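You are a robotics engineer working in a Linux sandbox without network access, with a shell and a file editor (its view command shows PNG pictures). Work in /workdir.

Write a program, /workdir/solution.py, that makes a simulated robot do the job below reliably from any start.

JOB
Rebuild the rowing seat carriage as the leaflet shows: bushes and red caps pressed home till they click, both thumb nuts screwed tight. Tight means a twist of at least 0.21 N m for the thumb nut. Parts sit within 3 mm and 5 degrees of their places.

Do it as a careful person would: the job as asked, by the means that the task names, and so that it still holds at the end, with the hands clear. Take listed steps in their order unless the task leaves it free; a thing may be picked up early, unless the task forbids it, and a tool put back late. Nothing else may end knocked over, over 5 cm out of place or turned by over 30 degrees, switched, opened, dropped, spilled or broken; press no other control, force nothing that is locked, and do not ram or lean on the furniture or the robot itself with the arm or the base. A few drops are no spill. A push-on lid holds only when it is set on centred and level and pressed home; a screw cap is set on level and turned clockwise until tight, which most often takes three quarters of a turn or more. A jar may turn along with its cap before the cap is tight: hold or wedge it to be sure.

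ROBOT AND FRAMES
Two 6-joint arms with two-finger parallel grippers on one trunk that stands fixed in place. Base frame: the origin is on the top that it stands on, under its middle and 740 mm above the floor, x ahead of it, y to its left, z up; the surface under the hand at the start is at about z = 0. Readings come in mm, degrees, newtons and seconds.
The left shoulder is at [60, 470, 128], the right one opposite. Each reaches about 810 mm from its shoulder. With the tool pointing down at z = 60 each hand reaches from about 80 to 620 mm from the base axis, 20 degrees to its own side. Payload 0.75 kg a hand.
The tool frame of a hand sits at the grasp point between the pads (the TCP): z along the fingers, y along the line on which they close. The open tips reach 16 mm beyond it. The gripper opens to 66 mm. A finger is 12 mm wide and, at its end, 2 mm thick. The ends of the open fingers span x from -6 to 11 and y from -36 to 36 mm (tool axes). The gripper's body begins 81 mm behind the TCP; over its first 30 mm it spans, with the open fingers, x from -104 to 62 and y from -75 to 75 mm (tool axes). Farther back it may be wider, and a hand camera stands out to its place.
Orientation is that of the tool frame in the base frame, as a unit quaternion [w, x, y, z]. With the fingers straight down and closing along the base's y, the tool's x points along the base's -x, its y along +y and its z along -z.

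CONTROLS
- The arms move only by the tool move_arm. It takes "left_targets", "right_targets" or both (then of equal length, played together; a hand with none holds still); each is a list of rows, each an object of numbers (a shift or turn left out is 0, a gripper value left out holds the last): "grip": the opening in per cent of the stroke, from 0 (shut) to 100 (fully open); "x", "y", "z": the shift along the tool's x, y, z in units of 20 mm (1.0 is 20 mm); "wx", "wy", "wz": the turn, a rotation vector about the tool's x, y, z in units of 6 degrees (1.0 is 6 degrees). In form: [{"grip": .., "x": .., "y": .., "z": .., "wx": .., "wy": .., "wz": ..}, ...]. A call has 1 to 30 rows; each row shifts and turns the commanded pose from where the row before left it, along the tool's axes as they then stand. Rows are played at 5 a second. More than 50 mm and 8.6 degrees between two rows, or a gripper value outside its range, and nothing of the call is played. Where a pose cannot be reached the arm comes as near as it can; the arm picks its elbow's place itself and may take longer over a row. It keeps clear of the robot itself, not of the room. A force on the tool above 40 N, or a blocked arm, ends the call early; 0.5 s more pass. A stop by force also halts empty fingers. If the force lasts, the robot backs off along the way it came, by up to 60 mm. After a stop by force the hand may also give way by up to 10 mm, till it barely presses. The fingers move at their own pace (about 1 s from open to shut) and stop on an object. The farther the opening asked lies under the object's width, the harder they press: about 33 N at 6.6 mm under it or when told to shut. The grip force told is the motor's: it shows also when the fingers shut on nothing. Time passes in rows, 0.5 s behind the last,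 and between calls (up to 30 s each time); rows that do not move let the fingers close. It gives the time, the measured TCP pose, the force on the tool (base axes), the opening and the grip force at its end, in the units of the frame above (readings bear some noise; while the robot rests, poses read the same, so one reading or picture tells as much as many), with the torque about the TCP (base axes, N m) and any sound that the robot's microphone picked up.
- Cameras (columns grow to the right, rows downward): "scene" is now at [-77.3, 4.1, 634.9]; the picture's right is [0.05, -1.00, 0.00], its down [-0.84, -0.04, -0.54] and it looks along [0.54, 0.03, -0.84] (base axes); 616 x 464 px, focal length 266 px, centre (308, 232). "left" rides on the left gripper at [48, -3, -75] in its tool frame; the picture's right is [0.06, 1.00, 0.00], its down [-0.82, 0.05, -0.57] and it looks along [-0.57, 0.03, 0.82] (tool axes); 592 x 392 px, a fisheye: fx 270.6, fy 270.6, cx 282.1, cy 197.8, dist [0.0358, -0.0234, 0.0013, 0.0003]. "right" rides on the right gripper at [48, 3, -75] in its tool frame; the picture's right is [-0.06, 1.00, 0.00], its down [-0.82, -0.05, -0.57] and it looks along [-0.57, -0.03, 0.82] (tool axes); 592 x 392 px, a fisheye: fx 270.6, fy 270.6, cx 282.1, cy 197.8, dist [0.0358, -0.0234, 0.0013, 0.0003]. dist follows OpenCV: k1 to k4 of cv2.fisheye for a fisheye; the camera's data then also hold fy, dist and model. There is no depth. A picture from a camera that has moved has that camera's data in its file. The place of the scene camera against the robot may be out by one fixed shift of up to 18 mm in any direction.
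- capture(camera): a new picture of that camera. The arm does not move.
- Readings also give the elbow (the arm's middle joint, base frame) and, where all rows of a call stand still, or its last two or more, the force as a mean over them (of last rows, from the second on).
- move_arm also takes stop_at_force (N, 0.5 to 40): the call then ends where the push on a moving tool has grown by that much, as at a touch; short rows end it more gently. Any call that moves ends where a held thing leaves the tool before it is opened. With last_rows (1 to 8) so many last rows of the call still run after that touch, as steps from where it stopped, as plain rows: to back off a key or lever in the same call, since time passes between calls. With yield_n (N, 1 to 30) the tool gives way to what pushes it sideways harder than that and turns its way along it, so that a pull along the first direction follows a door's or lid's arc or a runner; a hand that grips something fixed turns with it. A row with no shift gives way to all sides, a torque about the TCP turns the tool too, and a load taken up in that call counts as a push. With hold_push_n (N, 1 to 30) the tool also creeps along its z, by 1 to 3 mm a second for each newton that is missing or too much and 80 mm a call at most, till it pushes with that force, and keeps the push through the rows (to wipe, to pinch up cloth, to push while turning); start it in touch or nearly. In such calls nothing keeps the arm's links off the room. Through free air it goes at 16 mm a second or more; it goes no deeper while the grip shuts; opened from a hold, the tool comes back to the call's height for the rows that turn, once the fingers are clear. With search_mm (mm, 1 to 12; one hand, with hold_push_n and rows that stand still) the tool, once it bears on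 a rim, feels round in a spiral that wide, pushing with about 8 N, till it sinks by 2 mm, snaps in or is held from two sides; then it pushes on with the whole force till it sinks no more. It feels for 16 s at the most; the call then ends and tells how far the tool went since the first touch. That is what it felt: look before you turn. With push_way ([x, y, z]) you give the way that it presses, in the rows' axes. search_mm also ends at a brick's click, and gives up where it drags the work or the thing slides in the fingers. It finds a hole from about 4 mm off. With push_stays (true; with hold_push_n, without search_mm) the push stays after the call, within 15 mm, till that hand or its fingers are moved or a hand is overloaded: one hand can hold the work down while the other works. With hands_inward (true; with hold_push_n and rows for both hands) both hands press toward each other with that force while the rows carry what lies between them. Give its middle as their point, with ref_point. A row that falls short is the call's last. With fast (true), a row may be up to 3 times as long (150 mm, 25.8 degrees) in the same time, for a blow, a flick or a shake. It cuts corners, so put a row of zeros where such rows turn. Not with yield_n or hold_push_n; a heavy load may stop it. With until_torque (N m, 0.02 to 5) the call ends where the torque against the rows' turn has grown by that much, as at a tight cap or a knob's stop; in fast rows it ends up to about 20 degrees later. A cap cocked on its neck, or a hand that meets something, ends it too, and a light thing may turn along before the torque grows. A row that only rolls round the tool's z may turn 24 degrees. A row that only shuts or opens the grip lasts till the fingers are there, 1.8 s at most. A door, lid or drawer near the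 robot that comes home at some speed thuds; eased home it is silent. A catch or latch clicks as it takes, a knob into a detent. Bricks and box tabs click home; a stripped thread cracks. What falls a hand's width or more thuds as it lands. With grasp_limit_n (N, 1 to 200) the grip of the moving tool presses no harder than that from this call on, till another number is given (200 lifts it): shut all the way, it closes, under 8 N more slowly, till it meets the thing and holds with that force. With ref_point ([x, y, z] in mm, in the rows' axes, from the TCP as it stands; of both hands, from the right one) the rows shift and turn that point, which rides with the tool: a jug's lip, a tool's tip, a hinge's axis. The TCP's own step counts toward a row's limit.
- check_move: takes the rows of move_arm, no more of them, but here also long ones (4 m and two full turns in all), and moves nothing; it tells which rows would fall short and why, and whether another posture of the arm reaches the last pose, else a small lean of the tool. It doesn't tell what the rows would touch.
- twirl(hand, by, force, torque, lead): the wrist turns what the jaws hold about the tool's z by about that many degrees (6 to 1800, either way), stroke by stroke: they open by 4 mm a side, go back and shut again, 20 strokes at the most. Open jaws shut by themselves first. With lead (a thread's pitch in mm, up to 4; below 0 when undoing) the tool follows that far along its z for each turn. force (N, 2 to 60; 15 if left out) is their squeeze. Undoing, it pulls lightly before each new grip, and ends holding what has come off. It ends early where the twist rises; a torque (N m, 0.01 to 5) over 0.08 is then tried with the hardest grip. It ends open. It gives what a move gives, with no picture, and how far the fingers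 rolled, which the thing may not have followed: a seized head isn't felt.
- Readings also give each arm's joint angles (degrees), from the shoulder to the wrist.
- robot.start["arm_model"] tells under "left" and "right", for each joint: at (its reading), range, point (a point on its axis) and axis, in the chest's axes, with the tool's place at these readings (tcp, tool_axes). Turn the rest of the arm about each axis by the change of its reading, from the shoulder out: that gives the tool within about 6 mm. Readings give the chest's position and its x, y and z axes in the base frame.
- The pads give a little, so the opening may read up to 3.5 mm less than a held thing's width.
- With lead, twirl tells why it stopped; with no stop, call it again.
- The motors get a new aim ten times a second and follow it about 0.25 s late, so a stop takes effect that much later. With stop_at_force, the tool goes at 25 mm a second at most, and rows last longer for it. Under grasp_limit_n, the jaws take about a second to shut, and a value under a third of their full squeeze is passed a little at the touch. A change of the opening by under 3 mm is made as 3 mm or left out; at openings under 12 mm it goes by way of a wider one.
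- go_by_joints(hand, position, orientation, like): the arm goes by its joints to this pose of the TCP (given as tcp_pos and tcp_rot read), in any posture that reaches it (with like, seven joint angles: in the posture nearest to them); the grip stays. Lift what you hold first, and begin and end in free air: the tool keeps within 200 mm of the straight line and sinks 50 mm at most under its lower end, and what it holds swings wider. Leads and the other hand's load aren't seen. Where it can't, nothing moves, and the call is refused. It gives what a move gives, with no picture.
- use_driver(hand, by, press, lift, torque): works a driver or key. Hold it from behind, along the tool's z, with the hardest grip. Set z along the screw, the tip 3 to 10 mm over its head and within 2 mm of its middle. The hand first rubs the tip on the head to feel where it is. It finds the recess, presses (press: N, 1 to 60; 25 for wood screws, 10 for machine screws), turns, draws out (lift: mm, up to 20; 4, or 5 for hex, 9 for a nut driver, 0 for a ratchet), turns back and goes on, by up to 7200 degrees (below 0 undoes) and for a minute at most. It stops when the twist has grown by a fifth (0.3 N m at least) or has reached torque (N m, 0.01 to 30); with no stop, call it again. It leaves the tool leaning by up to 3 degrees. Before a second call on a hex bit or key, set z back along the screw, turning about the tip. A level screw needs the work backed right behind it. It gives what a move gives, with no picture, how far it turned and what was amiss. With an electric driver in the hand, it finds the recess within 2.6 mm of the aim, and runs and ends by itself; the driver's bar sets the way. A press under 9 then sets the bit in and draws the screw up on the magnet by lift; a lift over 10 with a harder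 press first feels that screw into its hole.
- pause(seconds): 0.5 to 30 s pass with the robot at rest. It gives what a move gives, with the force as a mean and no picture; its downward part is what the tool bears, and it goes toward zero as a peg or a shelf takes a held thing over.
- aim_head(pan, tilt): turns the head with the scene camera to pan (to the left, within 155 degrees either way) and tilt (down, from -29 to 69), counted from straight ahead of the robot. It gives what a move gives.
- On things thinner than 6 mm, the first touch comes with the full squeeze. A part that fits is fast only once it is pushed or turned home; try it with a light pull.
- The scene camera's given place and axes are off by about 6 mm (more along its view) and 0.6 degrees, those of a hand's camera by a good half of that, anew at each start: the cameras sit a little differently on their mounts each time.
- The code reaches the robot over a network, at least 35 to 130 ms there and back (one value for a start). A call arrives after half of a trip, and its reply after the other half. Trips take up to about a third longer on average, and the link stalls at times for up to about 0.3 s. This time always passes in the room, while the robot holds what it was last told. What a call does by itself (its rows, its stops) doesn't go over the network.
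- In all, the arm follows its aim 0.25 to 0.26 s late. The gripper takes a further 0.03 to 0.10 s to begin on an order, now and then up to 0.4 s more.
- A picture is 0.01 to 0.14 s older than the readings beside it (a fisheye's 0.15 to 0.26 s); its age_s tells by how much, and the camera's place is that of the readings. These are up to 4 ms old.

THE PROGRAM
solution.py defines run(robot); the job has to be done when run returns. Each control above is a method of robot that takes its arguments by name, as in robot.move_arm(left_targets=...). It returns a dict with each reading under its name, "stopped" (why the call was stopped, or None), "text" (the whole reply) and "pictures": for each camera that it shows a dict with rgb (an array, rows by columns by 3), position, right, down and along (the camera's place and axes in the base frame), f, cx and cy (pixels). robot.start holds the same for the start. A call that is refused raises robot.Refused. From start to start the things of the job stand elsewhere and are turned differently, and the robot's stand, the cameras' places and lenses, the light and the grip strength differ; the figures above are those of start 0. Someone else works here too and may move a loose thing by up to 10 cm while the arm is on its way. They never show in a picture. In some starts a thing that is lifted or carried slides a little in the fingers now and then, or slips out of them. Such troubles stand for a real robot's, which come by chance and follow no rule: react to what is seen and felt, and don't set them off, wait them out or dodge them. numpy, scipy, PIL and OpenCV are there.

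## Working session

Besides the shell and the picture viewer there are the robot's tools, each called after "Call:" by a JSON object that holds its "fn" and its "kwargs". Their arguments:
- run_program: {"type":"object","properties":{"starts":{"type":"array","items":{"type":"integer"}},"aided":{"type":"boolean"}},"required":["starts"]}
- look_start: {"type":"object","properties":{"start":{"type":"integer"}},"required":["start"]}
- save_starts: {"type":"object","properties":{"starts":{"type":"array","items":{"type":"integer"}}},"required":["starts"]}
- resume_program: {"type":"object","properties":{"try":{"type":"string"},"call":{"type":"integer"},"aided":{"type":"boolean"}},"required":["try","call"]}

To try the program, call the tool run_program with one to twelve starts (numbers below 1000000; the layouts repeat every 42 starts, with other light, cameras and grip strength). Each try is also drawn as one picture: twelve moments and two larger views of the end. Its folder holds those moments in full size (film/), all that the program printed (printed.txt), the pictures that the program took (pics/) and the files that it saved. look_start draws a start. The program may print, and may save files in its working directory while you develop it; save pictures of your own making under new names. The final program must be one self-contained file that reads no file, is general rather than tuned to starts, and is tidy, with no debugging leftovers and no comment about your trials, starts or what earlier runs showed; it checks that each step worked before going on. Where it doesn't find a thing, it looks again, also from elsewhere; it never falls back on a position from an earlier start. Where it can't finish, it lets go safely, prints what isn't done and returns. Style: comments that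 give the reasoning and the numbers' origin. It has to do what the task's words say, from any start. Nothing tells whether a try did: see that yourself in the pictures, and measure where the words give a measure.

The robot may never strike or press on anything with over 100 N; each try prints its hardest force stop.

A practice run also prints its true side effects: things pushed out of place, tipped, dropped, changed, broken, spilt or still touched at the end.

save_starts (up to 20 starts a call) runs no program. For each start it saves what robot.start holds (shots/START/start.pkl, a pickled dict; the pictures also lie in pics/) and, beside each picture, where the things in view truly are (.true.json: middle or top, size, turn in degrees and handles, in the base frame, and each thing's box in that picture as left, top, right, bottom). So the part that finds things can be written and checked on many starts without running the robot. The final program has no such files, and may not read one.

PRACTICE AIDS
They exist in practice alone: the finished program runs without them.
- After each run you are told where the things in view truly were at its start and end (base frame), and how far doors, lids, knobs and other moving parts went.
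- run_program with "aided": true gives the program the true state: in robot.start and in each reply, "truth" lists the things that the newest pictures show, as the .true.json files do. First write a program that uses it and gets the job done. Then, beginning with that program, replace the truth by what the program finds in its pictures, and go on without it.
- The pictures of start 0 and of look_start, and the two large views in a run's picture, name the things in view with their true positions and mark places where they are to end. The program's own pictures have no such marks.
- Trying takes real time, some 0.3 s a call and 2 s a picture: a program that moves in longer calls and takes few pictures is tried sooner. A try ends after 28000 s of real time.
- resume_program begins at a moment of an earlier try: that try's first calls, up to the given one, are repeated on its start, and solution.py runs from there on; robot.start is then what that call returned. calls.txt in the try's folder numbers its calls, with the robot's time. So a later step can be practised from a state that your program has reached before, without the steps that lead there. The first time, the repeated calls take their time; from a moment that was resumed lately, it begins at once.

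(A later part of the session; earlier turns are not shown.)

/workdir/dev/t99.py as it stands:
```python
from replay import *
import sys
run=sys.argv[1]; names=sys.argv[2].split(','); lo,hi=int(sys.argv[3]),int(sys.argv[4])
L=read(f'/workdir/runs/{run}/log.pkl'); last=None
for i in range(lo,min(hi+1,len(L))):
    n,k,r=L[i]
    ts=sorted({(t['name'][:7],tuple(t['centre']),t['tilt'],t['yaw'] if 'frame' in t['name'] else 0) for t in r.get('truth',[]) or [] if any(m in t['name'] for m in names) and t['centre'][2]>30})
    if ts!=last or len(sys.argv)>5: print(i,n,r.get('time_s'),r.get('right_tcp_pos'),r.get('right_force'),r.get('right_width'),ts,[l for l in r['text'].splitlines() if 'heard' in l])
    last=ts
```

```bash
cd /workdir; grep "STEP 12" -A 130 runs/032_start121/notes.txt | grep -v "sees\|candidate\|near\|loose" | cut -c1-170 | head -100; cd dev; python3 t99.py 032_start121 frame,nut 498 580 2>&1 | cut -c1-200 | head -70
```

```text
[484 p109 t819] STEP 12 thumb nut
[490 p111 t828]    settle [0.6 0.2 1.6] [-0.6 -0.2  0.5]
[491 p111 t830]    reach [-0.   0.6  0. ] [ 0.4 -1.  -0.4] [-0.1, 0.4, 1.8] 
[492 p111 t831]    grip 28.60 33.30 [-0.5, -0.8, 2.8]
[494 p112 t832]    load thumb nut 1.00 [ 0.4 -0.1 28. ] [ -0.4   0.1 -57.3] 28.60
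[496 p113 t835]    load thumb nut 0.94 [ 0.6 -0.1 27.9] [ -0.6   0.1 -57.3] 28.60
[496 p113 t835]    frame right 0.85 68 [ 1.4 -0.1  0.6 -0.2 -0.1  0.5]
[497 p113 t836]    settle [-0.1  0.9  0.9] [0.1 0.1 0.1]
[498 p113 t838]    settle [ 0.9 -0.8  0.7] [-0.5  0.1 -0.3]
[499 p113 t839]    settle [-0.4  0.2  0.6] [-0.2  0.4 -0.1]
[500 p113 t841]    set on 102.18 [-3.4, -4.5, 10.9] None [ 14.1 -70.8 102.2]
[501 p113 t847]    thread 102.18 199.63 None [ 14.3 -73.8 100.1]
[502 p114 t847]    load thumb nut 1.00 [ 1.2 -0.2 28.3] [ -0.9   0.1 -57.3] 28.60
[502 p114 t847]    on axle 0.76 [-1.1 -3.9 99.3]
[503 p114 t851] TROUBLE the thumb nut has not taken its thread 
[506 p115 t856]    load thumb nut 0.97 [ 1.5  0.  28. ] [ -1.5   0.1 -57.3] 28.60
[506 p115 t856]    frame right 0.80 55 [-0.8  0.4  1.5  0.3  0.  -0.5]
[508 p116 t859]    load thumb nut 0.88 [ 1.7 -0.  28. ] [ -1.8  -0.  -57.3] 28.60
[508 p116 t859]    frame right 0.88 92 [-1.3  0.7 -0.9  0.1  0.2  0.1]
[510 p117 t864]    load thumb nut 0.97 [ 1.8 -0.1 27.8] [ -2.1   0.1 -57.3] 28.60
[510 p117 t864]    frame right 0.91 44 [ 0.6 -1.9 -0.4 -0.1  0.2 -0.2]
[511 p118 t864]    load thumb nut 0.91 [ 2.  -0.1 27.6] [ -2.4   0.1 -57.2] 28.60
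[513 p119 t867]    load thumb nut 0.83 [ 2.  -0.1 27.7] [ -2.6   0.  -57.2] 28.60
[513 p119 t867]    frame right 0.91 45 [ 1.2 -0.7  0.2 -0.1 -0.   0.2]
[514 p119 t868]    settle [-1.4  1.4  0.7] [0.3 0.3 0.1]
[515 p119 t870]    settle [-0.2  0.4  0.5] [-0.1  0.3  0. ]
[516 p119 t872]    set on 101.48 [-1.3, -3.1, 10.1] None [ 12.  -70.1 101.5]
[517 p119 t878]    thread 101.48 200.89 None [ 21.3 -73.  101.2]
[518 p120 t878]    load thumb nut 0.91 [ 2.  -0.1 27.7] [ -2.5   0.1 -57.2] 28.60
[518 p120 t878]    on axle 0.97 [  5.9  -0.3 100.7]
[519 p120 t882] TROUBLE the thumb nut has not taken its thread 
[520 p120 t883] hand over 0.56 (array([ 320., -240.,    0.]), 90)
[522 p121 t887]    load thumb nut 0.94 [15.3 -0.2 25.8] [  1.4   0.4 -57.3] 24.90
[523 p121 t890]    reach [-1.7  2.7 -8.8] [-2.6  0.3  0.3] [0.3, -0.8, -1.1] stopp
[528 p122 t896]    frame right 0.88 59 [-2.5  0.2 -1.4 -0.1  0.3  0. ]
[530 p123 t899]    frame right 0.75 108 [ 0.1  0.4 -0.9  0.1 -0.   0.3]
[532 p124 t904]    frame right 0.81 72 [-0.5 -1.1 -1.8  0.  -0.1  0.5]
[537 p126 t911]    settle [-1.4  1.4 -0.4] [-0.1  0.2  0.4]
[538 p126 t912]    settle [ 0.7  0.8 -0.1] [-0.3 -0.4  0.1]
[539 p126 t914]    reach [1.1 0.1 1.6] [ 0.3 -1.5  0.1] [0.4, 0.2, 0.9] 
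[540 p126 t915]    grip 28.60 32.70 [0.2, 0.4, 3.7]
[542 p127 t916]    load thumb nut 0.83 [ 1.4 -0.1 25.6] [ -0.4   0.1 -57.3] 28.60
[544 p128 t920]    load thumb nut 0.94 [ 1.6  0.1 25.6] [ -0.5   0.1 -57.3] 28.60
[544 p128 t920]    frame right 0.93 81 [-0.1  0.1  0.6  0.2  0.  -0. ]
[545 p128 t922]    settle [-0.9  1.1 -0.7] [0.7 0.6 0.1]
[546 p128 t923]    settle [0.8 0.6 0.3] [0.3 0.5 0.1]
[547 p128 t924]    settle [0.6 0.5 0.3] [ 0.2  0.6 -0. ]
[548 p128 t926]    set on 103.39 [-2.3, -4.9, 10.3] None [ 14.5 -71.5 103.4]
[549 p128 t933]    thread 103.39 157.00 None [ 14.2 -73.6 100.1]
[550 p129 t933]    load thumb nut 1.00 [ 1.4 -0.1 24.8] [ -0.4   0.1 -57.3] 28.60
[550 p129 t933]    on axle 0.92 [-0.1 -1.4 98.2]
[553 p129 t940]    settle [ 0.9 -0.1 -0.7] [-0.   0.2 -0.3]
[555 p129 t945]    stroke 470.24 True False 28.60 9.00
[558 p129 t951]    settle [-0.3  1.1 -0.9] [ 0.1  0.6 -0.6]
[559 p129 t952]    settle [ 1.  -0.9  1. ] [-0.4  0.1  0.2]
[560 p129 t953]    settle [-0.2  0.7  1.2] [ 0.2  0.5 -0. ]
[562 p129 t957]    stroke 783.80 True False 28.30 6.00
[565 p129 t963]    settle [-0.2 -0.6  0.3] [-0.1  0.4 -0.4]
[567 p129 t967]    stroke 1098.07 True False 28.30 8.00
[570 p129 t973]    settle [ 1.2 -1.   1.2] [ 0.3  0.1 -0.9]
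[571 p129 t974]    settle [0.4 0.8 1.7] [ 0.6  0.2 -0. ]
[573 p129 t979]    stroke 1411.26 True False 28.30 7.00
[576 p129 t985]    settle [-0.1 -0.3 -1.4] [ 0.2  0.8 -0.1]
[579 p129 t995]    stroke 1724.77 True False 28.30 10.00
[582 p129 t1000]    settle [0.2 1.2 1.2] [ 0.5  0.5 -0.5]
[583 p129 t1001]    settle [0.7 1.1 1.1] [0.6 0.4 0.5]
[584 p129 t1003]    settle [ 0.6 -1.   0.9] [-0.   0.4 -0. ]
[587 p129 t1006]    tighten -148.36 -0.02
[588 p129 t1006]    tighten -148.14 0.34
[589 p129 t1007]    tighten -147.55 0.38
[590 p129 t1008]    tighten -147.44 0.30
[591 p129 t1009]    tighten -146.86 0.42
[592 p129 t1010]    tighten -146.75 0.32
[593 p129 t1010]    tighten -146.12 0.41
[594 p129 t1011]    tighten -145.89 0.31
[595 p129 t1012]    tighten -145.20 0.49
[596 p129 t1012]    tighten -145.03 0.43
[596 p129 t1012]    stroke 1744.42 False True 28.30 43.00
[599 p130 t1015]    check 1.00 [ -2.1  -2.1  -0.   -0.    0.  -16. ]
[599 p130 t1015]    check 1.00 [ -1.9  -2.1   0.3  -0.    0.  -16. ]
[599 p130 t1015] STEP 13 push cap
[603 p131 t1022]    settle [-1.9  2.   0. ] [0.1 0.1 0.4]
[604 p131 t1023]    settle [0.3 0.3 1.3] [-0.4 -0.5 -0.1]
[605 p131 t1024]    reach [2.  0.4 1.6] [ 0.1 -1.7  0.1] [-0.3, -0.5, 1.2] 
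[606 p131 t1026]    grip 16.80 33.50 [-1.6, -0.7, 1.3]
[608 p132 t1027]    load push cap 1.00 [ 3.3 -0.1 17.5] [ -0.7   0.  -57.3] 16.80
[610 p133 t1034]    load push cap 1.00 [ 3.6 -0.1 17.2] [ -0.9   0.1 -57.3] 16.80
[610 p133 t1034]    frame right 0.92 73 [-0.3  2.4  1.6 -0.1 -0.   0.1]
[611 p133 t1035]    settle [-0.3  0.  -0.9] [0.3 0.5 0.1]
[612 p133 t1037]    cap at [-0.3 -1.6 97.3]
[613 p133 t1040]    bear 10 False [1.1, -0.8, -0.4]  [ 0.1  0.1 -1.9 -0.   0.  -0.3]
[614 p133 t1043]    bear 26 True [0.7, -0.3, -6.9]  [-0.   0.6 -0.2  0.1 -0.3  0. ]
[617 p134 t1047]    check 0.98 [-0.9 -2.   0.8 -0.  -0.1 -0. ]
[617 p134 t1047]    check 0.98 [-1.  -1.9  1.3 -0.1 -0.1  0. ]
[617 p134 t1047] STEP 14 push cap
[622 p136 t1054]    settle [-0.1  1.6 -0.6] [0.3 0.6 0.2]
[623 p136 t1055]    settle [0.6 0.4 1.7] [ 0.1  0.4 -0.1]
[624 p136 t1057]    reach [0.3 1.1 0.6] [1.4 1.  0.1] [-3.4, -2.8, 4.4] 
[625 p136 t1058]    grip 17.10 33.20 [-0.6, 0.6, 4.1]
[627 p137 t1059]    load push cap 1.00 [ 4.5 -0.  19.1] [-12.5  -0.  -55.9] 17.10
498 move_arm 837.6 [328.2, -147.2, 135.2] [3.0, 3.9, 0.0] 28.6 [('carriag', (317.0, -80.0, 55.0), 0, -90.0), ('thumb n', (328.0, -147.0, 120.0), 2, 0), ('thumb n', (330.0, -10.0, 107.0), 0, 0)] []
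499 move_arm 838.8 [329.5, -148.3, 135.3] [1.7, 1.3, 0.3] 28.6 [('carriag', (317.0, -80.0, 55.0), 0, -90.0), ('thumb n', (330.0, -148.0, 121.0), 2, 0), ('thumb n', (330.0, -10.0, 107.0), 0, 0)] []
500 move_arm 840.8 [329.5, -148.7, 129.6] [-3.4, -4.5, 10.9] 28.6 [('carriag', (317.0, -80.0, 55.0), 0, -90.0), ('thumb n', (330.0, -149.0, 114.0), 4, 0), ('thumb n', (330.0, -10.0, 107.0), 0, 0)] []
501 move_arm 847.0 [330.7, -152.5, 127.9] [-3.4, -5.7, 12.4] 28.6 [('carriag', (317.0, -80.0, 55.0), 0, -90.0), ('thumb n', (330.0, -150.0, 113.0), 0, 0), ('thumb n', (330.0, -10.0, 107.0), 0, 0)] []
502 capture None None None None [('carriag', (317.0, -80.0, 55.0), 0, -90.0), ('star nu', (405.0, 426.0, 38.0), 90, 0), ('thumb n', (330.0, -150.0, 113.0), 0, 0), ('thumb n', (330.0, -10.0, 107.0), 0,
503 move_arm 851.4 [330.1, -148.9, 128.1] [-3.2, -3.0, 11.4] 28.6 [('carriag', (317.0, -80.0, 55.0), 0, -90.0), ('star nu', (405.0, 426.0, 38.0), 90, 0), ('thumb n', (330.0, -10.0, 107.0), 0, 0), ('th
504 move_arm 852.8 [329.2, -150.1, 158.0] [-1.0, 0.1, -1.4] 28.6 [('carriag', (317.0, -80.0, 55.0), 0, -90.0), ('star nu', (405.0, 426.0, 38.0), 90, 0), ('thumb n', (330.0, -150.0, 143.0), 2, 0), ('th
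505 move_arm 855.8 [318.3, -80.6, 176.7] [-2.0, -2.7, -1.6] 28.6 [('carriag', (317.0, -80.0, 55.0), 0, -90.0), ('star nu', (405.0, 426.0, 38.0), 90, 0), ('thumb n', (317.0, -80.0, 161.0), 1, 0), ('thu
507 move_arm 858.8 [292.9, -85.5, 173.0] [1.7, 3.8, 0.4] 28.6 [('carriag', (317.0, -80.0, 55.0), 0, -90.0), ('star nu', (405.0, 426.0, 38.0), 90, 0), ('thumb n', (293.0, -84.0, 158.0), 10, 0), ('thumb
509 move_arm 863.8 [331.7, -143.3, 164.0] [2.3, 2.6, -0.3] 28.6 [('carriag', (317.0, -80.0, 55.0), 0, -90.0), ('star nu', (405.0, 426.0, 38.0), 90, 0), ('thumb n', (330.0, -10.0, 107.0), 0, 0), ('thum
510 capture None None None None [('carriag', (317.0, -80.0, 55.0), 0, -90.0), ('thumb n', (330.0, -10.0, 107.0), 0, 0), ('thumb n', (331.0, -139.0, 149.0), 24, 0)] []
511 capture None None None None [('carriag', (317.0, -80.0, 55.0), 0, -90.0), ('thumb n', (330.0, -139.0, 150.0), 24, 0), ('thumb n', (330.0, -10.0, 107.0), 0, 0)] []
512 move_arm 866.8 [330.2, -146.9, 150.6] [-2.1, -2.3, -1.6] 28.6 [('carriag', (317.0, -80.0, 55.0), 0, -90.0), ('thumb n', (330.0, -10.0, 107.0), 0, 0), ('thumb n', (331.0, -146.0, 136.0), 2, 0)] []
513 capture None None None None [('carriag', (317.0, -80.0, 55.0), 0, -90.0), ('star nu', (405.0, 426.0, 38.0), 90, 0), ('thumb n', (330.0, -10.0, 107.0), 0, 0), ('thumb n', (331.0, -146.0, 136.0), 2,
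514 move_arm 868.5 [329.8, -147.9, 135.7] [2.1, 2.4, -0.2] 28.6 [('carriag', (317.0, -80.0, 55.0), 0, -90.0), ('star nu', (405.0, 426.0, 38.0), 90, 0), ('thumb n', (330.0, -10.0, 107.0), 0, 0), ('thum
515 move_arm 869.6 [328.4, -146.9, 135.9] [2.0, 2.5, 0.7] 28.6 [('carriag', (317.0, -80.0, 55.0), 0, -90.0), ('star nu', (405.0, 426.0, 38.0), 90, 0), ('thumb n', (329.0, -146.0, 121.0), 2, 0), ('thum
516 move_arm 871.6 [326.9, -146.7, 129.1] [-1.3, -3.1, 10.1] 28.6 [('carriag', (317.0, -80.0, 55.0), 0, -90.0), ('star nu', (405.0, 426.0, 38.0), 90, 0), ('thumb n', (328.0, -146.0, 114.0), 2, 0), ('t
517 move_arm 877.6 [339.0, -152.2, 128.7] [0.1, -3.4, 8.3] 28.6 [('carriag', (317.0, -80.0, 55.0), 0, -90.0), ('star nu', (405.0, 426.0, 38.0), 90, 0), ('thumb n', (330.0, -10.0, 107.0), 0, 0), ('thum
519 move_arm 882.0 [318.0, -143.6, 127.3] [-12.1, -6.8, 14.4] 25.5 [('carriag', (317.0, -80.0, 56.0), 1, -90.0), ('star nu', (405.0, 426.0, 38.0), 90, 0), ('thumb n', (331.0, -10.0, 108.0), 1, 0), ('t
520 move_arm 883.4 [324.1, -149.8, 157.3] [0.1, -0.4, -2.3] 24.9 [('carriag', (317.0, -79.0, 57.0), 2, -90.0), ('star nu', (405.0, 426.0, 38.0), 90, 0), ('thumb n', (332.0, -9.0, 108.0), 2, 0), ('thum
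521 move_arm 886.7 [321.4, -240.0, 52.4] [2.6, 2.8, -1.3] 24.9 [('carriag', (317.0, -79.0, 57.0), 2, -90.0), ('star nu', (405.0, 426.0, 38.0), 90, 0), ('thumb n', (321.0, -255.0, 39.0), 1, 0), ('thumb
522 capture None None None None [('carriag', (317.0, -79.0, 57.0), 2, -90.0), ('thumb n', (321.0, -255.0, 39.0), 1, 0), ('thumb n', (332.0, -9.0, 108.0), 2, 0)] []
523 move_arm 889.9 [323.3, -228.7, 25.4] [0.3, -0.8, -1.1] 24.9 [('carriag', (317.0, -79.0, 57.0), 2, -90.0), ('thumb n', (332.0, -9.0, 108.0), 2, 0)] []
528 capture None None None None [('carriag', (317.0, -79.0, 57.0), 2, -90.0), ('star nu', (405.0, 426.0, 38.0), 90, 0), ('thumb n', (332.0, -9.0, 108.0), 2, 0)] []
532 capture None None None None [('carriag', (317.0, -79.0, 57.0), 2, -90.0), ('thumb n', (332.0, -9.0, 108.0), 2, 0)] []
533 move_arm 906.4 [323.3, -243.9, 104.7] [2.4, 2.4, -0.3] 65.8 [('carriag', (317.0, -79.0, 57.0), 2, -90.0), ('star nu', (405.0, 426.0, 38.0), 90, 0), ('thumb n', (332.0, -9.0, 108.0), 2, 0)] []
536 capture None None None None [('carriag', (317.0, -79.0, 57.0), 2, -90.0), ('thumb n', (332.0, -9.0, 108.0), 2, 0)] []
541 move_arm 916.5 [320.9, -244.2, 50.7] [0.6, 0.7, -1.8] 28.6 [('carriag', (317.0, -79.0, 57.0), 2, -90.0), ('thumb n', (322.0, -245.0, 38.0), 1, 0), ('thumb n', (332.0, -9.0, 108.0), 2, 0)] []
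542 capture None None None None [('carriag', (317.0, -79.0, 57.0), 2, -90.0), ('star nu', (405.0, 426.0, 38.0), 90, 0), ('thumb n', (322.0, -245.0, 38.0), 1, 0), ('thumb n', (332.0, -9.0, 108.0), 2, 0
543 move_arm 920.1 [329.2, -146.5, 148.1] [0.5, 1.3, 2.2] 28.6 [('carriag', (317.0, -79.0, 57.0), 2, -90.0), ('thumb n', (328.0, -147.0, 135.0), 2, 0), ('thumb n', (332.0, -9.0, 108.0), 2, 0)] []
545 move_arm 921.7 [331.9, -147.5, 134.9] [2.6, 3.0, 0.4] 28.6 [('carriag', (317.0, -79.0, 57.0), 2, -90.0), ('thumb n', (331.0, -148.0, 122.0), 3, 0), ('thumb n', (332.0, -9.0, 108.0), 2, 0)] []
546 move_arm 922.9 [330.1, -147.0, 134.0] [2.9, 2.9, 0.3] 28.6 [('carriag', (317.0, -79.0, 57.0), 2, -90.0), ('thumb n', (329.0, -148.0, 121.0), 2, 0), ('thumb n', (332.0, -9.0, 108.0), 2, 0)] []
548 move_arm 926.0 [331.8, -148.0, 128.7] [-2.3, -4.9, 10.3] 28.6 [('carriag', (317.0, -79.0, 57.0), 2, -90.0), ('thumb n', (331.0, -149.0, 115.0), 3, 0), ('thumb n', (332.0, -9.0, 108.0), 2, 0)] []
549 move_arm 933.4 [330.8, -152.2, 125.7] [-1.3, -4.3, 10.3] 28.6 [('carriag', (317.0, -79.0, 57.0), 2, -91.0), ('thumb n', (331.0, -149.0, 114.0), 2, 0), ('thumb n', (332.0, -9.0, 108.0), 2, 0)] []
550 capture None None None None [('carriag', (317.0, -79.0, 57.0), 2, -91.0), ('star nu', (405.0, 426.0, 38.0), 90, 0), ('thumb n', (331.0, -149.0, 114.0), 2, 0), ('thumb n', (332.0, -9.0, 108.0), 2, 
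554 move_arm 941.7 [330.8, -150.0, 126.2] [-0.6, -2.8, -0.7] 28.6 [('carriag', (317.0, -79.0, 57.0), 2, -91.0), ('star nu', (405.0, 426.0, 38.0), 90, 0), ('thumb n', (330.0, -149.0, 114.0), 2, 0), ('t
555 move_arm 945.1 [330.8, -150.1, 126.4] [1.5, -1.3, 0.8] 28.6 [('carriag', (317.0, -79.0, 57.0), 2, -91.0), ('star nu', (405.0, 426.0, 38.0), 90, 0), ('thumb n', (331.0, -149.0, 113.0), 2, 0), ('thu
556 move_arm 946.0 [330.4, -148.1, 126.5] [0.8, -0.5, -0.7] 41.4 [('carriag', (317.0, -79.0, 57.0), 2, -91.0), ('star nu', (405.0, 426.0, 38.0), 90, 0), ('thumb n', (331.0, -149.0, 113.0), 2, 0), ('th
561 move_arm 953.9 [331.3, -149.3, 123.8] [-0.3, -1.7, 1.8] 28.3 [('carriag', (317.0, -79.0, 57.0), 2, -91.0), ('star nu', (405.0, 426.0, 38.0), 90, 0), ('thumb n', (330.0, -149.0, 113.0), 2, 0), ('th
562 move_arm 957.2 [330.2, -149.1, 122.4] [1.9, -0.5, 0.8] 28.3 [('carriag', (316.0, -79.0, 57.0), 2, -91.0), ('star nu', (405.0, 426.0, 38.0), 90, 0), ('thumb n', (330.0, -149.0, 112.0), 2, 0), ('thu
563 move_arm 958.2 [329.9, -148.7, 122.4] [0.6, 0.2, 0.1] 41.2 [('carriag', (316.0, -79.0, 57.0), 2, -91.0), ('star nu', (405.0, 426.0, 38.0), 90, 0), ('thumb n', (330.0, -149.0, 112.0), 2, 0), ('thum
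566 move_arm 964.0 [331.0, -148.9, 124.2] [-0.9, -4.8, -0.4] 28.3 [('carriag', (316.0, -78.0, 57.0), 2, -91.0), ('star nu', (405.0, 426.0, 38.0), 90, 0), ('thumb n', (330.0, -149.0, 112.0), 2, 0), ('t
567 move_arm 967.4 [329.8, -148.3, 124.6] [-0.4, -3.9, -0.4] 28.3 [('carriag', (316.0, -79.0, 57.0), 1, -91.0), ('star nu', (405.0, 426.0, 38.0), 90, 0), ('thumb n', (329.0, -149.0, 111.0), 1, 0), ('t
568 move_arm 968.8 [330.2, -148.2, 124.5] [0.4, 0.7, -0.2] 41.2 [('carriag', (316.0, -79.0, 57.0), 2, -91.0), ('star nu', (405.0, 426.0, 38.0), 90, 0), ('thumb n', (329.0, -149.0, 111.0), 2, 0), ('thu
573 move_arm 978.9 [329.0, -148.7, 124.0] [3.0, 2.6, -0.6] 28.3 [('carriag', (316.0, -79.0, 57.0), 1, -91.0), ('star nu', (405.0, 426.0, 38.0), 90, 0), ('thumb n', (328.0, -149.0, 110.0), 1, 0), ('thu
574 move_arm 980.2 [329.3, -148.6, 123.9] [1.2, 0.1, 0.5] 41.2 [('carriag', (316.0, -79.0, 57.0), 2, -91.0), ('star nu', (405.0, 426.0, 38.0), 90, 0), ('thumb n', (329.0, -149.0, 110.0), 2, 0), ('thum
578 move_arm 993.0 [328.6, -147.9, 123.9] [-1.3, -2.5, -0.4] 28.3 [('carriag', (317.0, -80.0, 55.0), 0, -90.0), ('star nu', (405.0, 426.0, 38.0), 90, 0), ('thumb n', (330.0, -150.0, 107.0), 0, 0), ('t
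```

```bash
cd /workdir; for r in 032 029; do for d in runs/${r}_start*; do echo "== $d"; grep "set on\|  thread\|on axle\|not taken" $d/notes.txt | cut -c1-130 | sed 's/^\[[0-9]* p[0-9]* t[0-9]*\]//' | paste -sd' ' | sed 's/  */ /g; s/ set on/\nset on/g' | cut -c1-230; done; done | head -110
```

```text
== runs/032_start113

set on 100.99 [-1.1, -3.3, 5.3] None [ 12.3 70.1 101. ] thread 100.99 200.15 None [14.9 70.4 99.8] on axle 0.81 [ 1.7 -0.3 97.8]
set on 100.10 [-1.3, -2.3, 7.7] None [ 14.7 -70.1 100.1] thread 100.10 193.88 None [ 14. -72.1 99.3] on axle 0.89 [-0.2 -1.2 98.2]
== runs/032_start114

set on 101.82 [-2.0, -4.6, 1.9] None [ 13.2 70.4 101.8] thread 101.82 199.66 None [ 16.2 67.9 100.9] on axle 0.58 [ 2.9 -1.7 100.8] TROUBLE the thumb nut has not taken its thread
set on 101.10 [-2.9, -5.9, 5.4] None [ 13.4 67.8 101.1] thread 101.10 200.14 None [ 14.5 67.2 100.4] on axle 0.86 [ 0.2 -0.9 99.3]
set on 101.23 [-1.8, -2.5, 9.3] None [ 13.1 -69.6 101.2] thread 101.23 188.09 None [ 11.7 -74.4 100.1] on axle 0.91 [-0.9 -1.2 99.1]
== runs/032_start115

set on 101.50 [0.8, -0.8, 6.8] None [ 13.8 70.9 101.5] thread 101.50 199.43 None [ 16.2 69. 100.2] on axle 0.55 [ 2.4 -0.5 100.5]
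set on 100.36 [-2.0, -1.4, 8.2] None [ 13.4 -69.2 100.4] thread 100.36 48.22 stopped in row 9 (right hand): the torque grew by the amount asked; the commanded pose is n on axle 0.88 [ 0.6 0.2 100.2]
== runs/032_start116

set on 101.19 [-3.3, -5.2, 7.6] None [ 12.3 70.6 101.2] thread 101.19 199.69 None [15. 71.3 99.9] on axle 0.74 [ 0.7 0.2 100.1]
set on 101.26 [-0.3, -1.1, 8.1] None [ 13.7 -69.2 101.3] thread 101.26 188.75 None [ 13.5 -71.2 99.7] on axle 0.78 [-0.3 -0.1 99. ]
== runs/032_start118

set on 102.75 [-1.4, -3.3, 4.6] None [ 11.2 71.4 102.8] thread 102.75 200.17 None [ 12.7 71.1 102. ] on axle 0.71 [ 0.1 0.5 99.2]
set on 101.26 [-2.4, -2.7, 8.1] None [ 14.3 -69.8 101.3] thread 101.26 178.07 None [ 13.6 -72. 101. ] on axle 0.77 [ 1.9 -2.4 102.2] TROUBLE the thumb nut has not taken its thread
set on 101.91 [-0.9, -4.2, 12.3] None [ 14.2 -70.3 101.9] thread 101.91 199.92 None [ 14.3 -71.1 101.1] on axle 0.85 [-0. 0.2 99. ]
== runs/032_start119

set on 101.60 [-3.2, -4.9, 8.5] None [ 13. 69.9 101.6] thread 101.60 199.89 None [ 13.4 70.4 101.6] on axle 0.84 [ 0.3 -1.2 100.9]
set on 100.28 [-3.0, -2.5, 9.1] None [ 14. -69.1 100.3] thread 100.28 192.15 None [ 12.8 -71. 99.9] on axle 0.92 [ 1. -0.3 101.1]
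== runs/032_start120

set on 100.45 [-2.2, -3.6, 8.0] None [ 13.4 69.9 100.4] thread 100.45 200.28 None [13.3 70.9 98.8] on axle 0.78 [-0.8 -0.1 99.7]
set on 100.78 [-3.7, -2.3, 8.4] None [ 13.2 -68.8 100.8] thread 100.78 199.63 None [ 13.2 -69.4 99.5] on axle 0.86 [-0.1 0.6 98.6]
== runs/032_start121

set on 100.59 [1.0, -0.3, 6.3] None [ 14.9 69.7 100.6] thread 100.59 199.86 None [15.8 70.2 99.9] on axle 0.59 [ 3.6 -0.4 98.7] TROUBLE the thumb nut has not taken its thread
set on 100.66 [-3.5, -5.1, 3.3] None [ 14. 71.4 100.7] thread 100.66 173.47 stopped in row 24 (right hand): the torque grew by the amount asked; the commanded pose is on axle 0.80 [ 0.7 -0.9 99.6]
set on 102.18 [-3.4, -4.5, 10.9] None [ 14.1 -70.8 102.2] thread 102.18 199.63 None [ 14.3 -73.8 100.1] on axle 0.76 [-1.1 -3.9 99.3] TROUBLE the thumb nut has not taken its thread
set on 101.48 [-1.3, -3.1, 10.1] None [ 12. -70.1 101.5] thread 101.48 200.89 None [ 21.3 -73. 101.2] on axle 0.97 [ 5.9 -0.3 100.7] TROUBLE the thumb nut has not taken its thread
set on 103.39 [-2.3, -4.9, 10.3] None [ 14.5 -71.5 103.4] thread 103.39 157.00 None [ 14.2 -73.6 100.1] on axle 0.92 [-0.1 -1.4 98.2]
== runs/032_start123

set on 101.92 [-4.2, -8.2, 4.5] None [ 12. 69.6 101.9] thread 101.92 199.76 None [ 14.5 70.9 100.9] on axle 0.65 [ 0.8 0.1 100.9]
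set on 100.60 [-1.5, -1.3, 8.3] None [ 13.2 -69.1 100.6] thread 100.60 192.60 None [ 13.3 -71.3 100.1] on axle 0.86 [ 1.3 0.2 100.9]
== runs/032_start124

set on 100.54 [-2.4, -6.3, 13.7] None [ 12. 69.9 100.5] thread 100.54 29.47 stopped in row 6 (right hand): the torque grew by the amount asked; the commanded pose is n on axle 0.96 [-1.3 -1. 99.5]
set on 100.14 [-2.2, -3.0, 5.5] None [ 14.5 -69.4 100.1] thread 100.14 36.91 stopped in row 9 (right hand): the torque grew by the amount asked; the commanded pose is n on axle 0.84 [-1. 0.4 99.7]
== runs/032_start85

set on 101.96 [-2.2, -3.0, 10.2] None [ 13.1 69.8 102. ] thread 101.96 200.08 None [ 15.3 68.2 100.9] on axle 0.78 [ 1.3 -0.7 99.6]
set on 100.16 [-3.5, -4.8, 12.3] None [ 12.2 -70.8 100.2] thread 100.16 20.23 stopped in row 5 (right hand): the torque grew by the amount asked; the commanded pose is no on axle 0.68 [-1. -0.4 98. ]
== runs/032_start86

set on 100.39 [-1.9, -2.6, 8.9] None [ 12.2 70.7 100.4] thread 100.39 199.73 None [14.1 71. 99.5] on axle 0.65 [ 0.7 0.2 99.7]
set on 99.83 [-1.2, -1.5, 9.7] None [ 13.5 -70.2 99.8] thread 99.83 182.45 None [ 13.7 -71.9 99.1] on axle 0.86 [-0.5 -0.5 98.6]
== runs/029_start45

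set on 101.84 [0.3, -0.2, 10.0] None [ 14. 71. 101.8] thread 101.84 199.80 None [ 18.4 67.4 102.2] on axle 0.75 [ 5.6 -2.7 100. ] TROUBLE the thumb nut has not taken its thread
set on 102.97 [7.2, 9.1, 7.5] None [ 15.7 70.1 103. ] thread 102.97 399.47 None [ 7.6 67.7 103. ] on axle 0.73 [ -6.7 -0.7 101.7]
set on 100.59 [-5.1, -2.7, 11.6] None [ 11.9 -70.3 100.6] thread 100.59 191.96 None [ 11.7 -72.7 99.5] on axle 0.87 [-0.8 -0.6 98.6]
== runs/029_start48

set on 102.50 [-2.2, -3.0, 4.9] None [ 12.6 69.9 102.5] thread 102.50 200.57 None [ 15.8 71.1 101.3] on axle 0.77 [ 1.9 -0.3 99.4]
set on 100.89 [-3.0, -2.1, 8.0] None [ 14.1 -69.8 100.9] thread 100.89 188.53 None [ 14.3 -70.5 99.6] on axle 0.84 [ 0.1 0.3 98.9]
== runs/029_start54

set on 101.52 [-0.1, -0.4, 7.6] None [ 14.1 70.3 101.5] thread 101.52 199.79 None [ 13.3 68.7 101. ] on axle 0.76 [ -0.7 0. 100.4]
set on 101.39 [-2.6, -3.8, 10.9] None [ 13.2 -70.8 101.4] thread 101.39 193.32 None [ 12.7 -73.4 100.5] on axle 0.82 [ 0.2 -0.2 98.8]
== runs/029_start56

set on 100.04 [-4.0, -3.2, 3.3] None [ 11.5 70.4 100. ] thread 100.04 199.77 None [13.4 71. 99.6] on axle 0.78 [ 0.8 -0.8 99.3]
set on 101.02 [-1.7, -2.1, 13.4] None [ 12.5 -69.6 101. ] thread 101.02 189.71 None [ 12.8 -69.4 100.2] on axle 0.90 [ 1.2 1.2 101.4]
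== runs/029_start62

set on 100.02 [-0.3, 0.2, 3.9] None [ 13.7 71.6 100. ] thread 100.02 200.00 None [13.6 70.8 99.9] on axle 0.73 [ 0.1 0.3 100.2]
set on 99.46 [1.6, 0.3, 6.7] None [ 13.8 -68.4 99.5] thread 99.46 193.72 None [ 14.1 -71.5 98.4] on axle 0.79 [-0.8 2.4 98.7]
== runs/029_start65

== runs/029_start66

set on 100.68 [-3.5, -6.8, 9.7] None [ 13.1 69.7 100.7] thread 100.68 199.95 None [15.8 70.5 99.8] on axle 0.82 [ 1. -0.1 99. ]
set on 101.43 [1.0, -0.6, 5.7] None [ 14. -70.4 101.4] thread 101.43 189.56 None [ 13.2 -73.5 100.6] on axle 0.86 [ 0.4 -0.7 98.7]
== runs/029_start67

set on 101.85 [-4.0, -5.1, 7.4] None [ 14.3 70. 101.8] thread 101.85 199.90 None [ 15.8 70.4 101.3] on axle 0.65 [ 1.9 0. 101.1]
set on 102.45 [-1.0, -0.4, 9.4] None [ 14.4 -69.5 102.5] thread 102.45 184.65 None [ 14.5 -70. 101.9] on axle 0.76 [ 1.2 6.6 100.8] TROUBLE the thumb nut has not taken its thread
set on 101.92 [-1.7, -3.4, 11.8] None [ 12.6 -69.7 101.9] thread 101.92 200.10 None [ 14.5 -72.2 100.3] on axle 0.86 [ 0.3 -0.7 99.1]
== runs/029_start68

set on 101.47 [-2.3, -4.4, 7.2] None [ 13.7 70.5 101.5] thread 101.47 199.94 None [ 14.9 70.7 100.8] on axle 0.63 [ 1.6 -0.1 100.1]
set on 100.72 [-1.2, -2.0, 5.9] None [ 14.5 -69.7 100.7] thread 100.72 6.02 stopped in row 4 (right hand): the torque grew by the amount asked; the commanded pose is no on axle 0.69 [-0. -0.6 99.6]
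== runs/029_start69

set on 101.91 [-1.2, -1.0, 6.5] None [ 13.2 71.5 101.9] thread 101.91 199.93 None [ 15.1 71.6 100.6] on axle 0.83 [ 0.9 0.4 98. ]
set on 101.38 [-1.1, -0.6, 10.7] None [ 15.1 -69.8 101.4] thread 101.38 190.86 None [ 14.3 -71.7 100.6] on axle 0.82 [ 1.4 -1.5 101. ]
== runs/029_start70

set on 100.41 [-1.3, -4.8, 5.4] None [ 12.5 70.9 100.4] thread 100.41 199.70 None [14.8 71.2 99.9] on axle 0.52 [ 2. 1.7 99.1]
set on 100.96 [-1.8, -3.4, 8.8] None [ 14.2 -69.7 101. ] thread 100.96 196.37 None [ 14.8 -71. 99.7] on axle 0.76 [-0.4 3. 99.4]
== runs/029_start90

set on 101.84 [-4.3, -5.1, 6.2] None [ 14.6 71.2 101.8] thread 101.84 199.59 None [ 14.9 71.6 101.7] on axle 0.72 [ -1.5 0.2 100.8]
set on 100.31 [-0.7, -1.3, 6.9] None [ 14.3 -70.2 100.3] thread 100.31 58.34 stopped in row 10 (right hand): the torque grew by the amount asked; the commanded pose is on axle 0.80 [ 0. 1.1 100.7]
```

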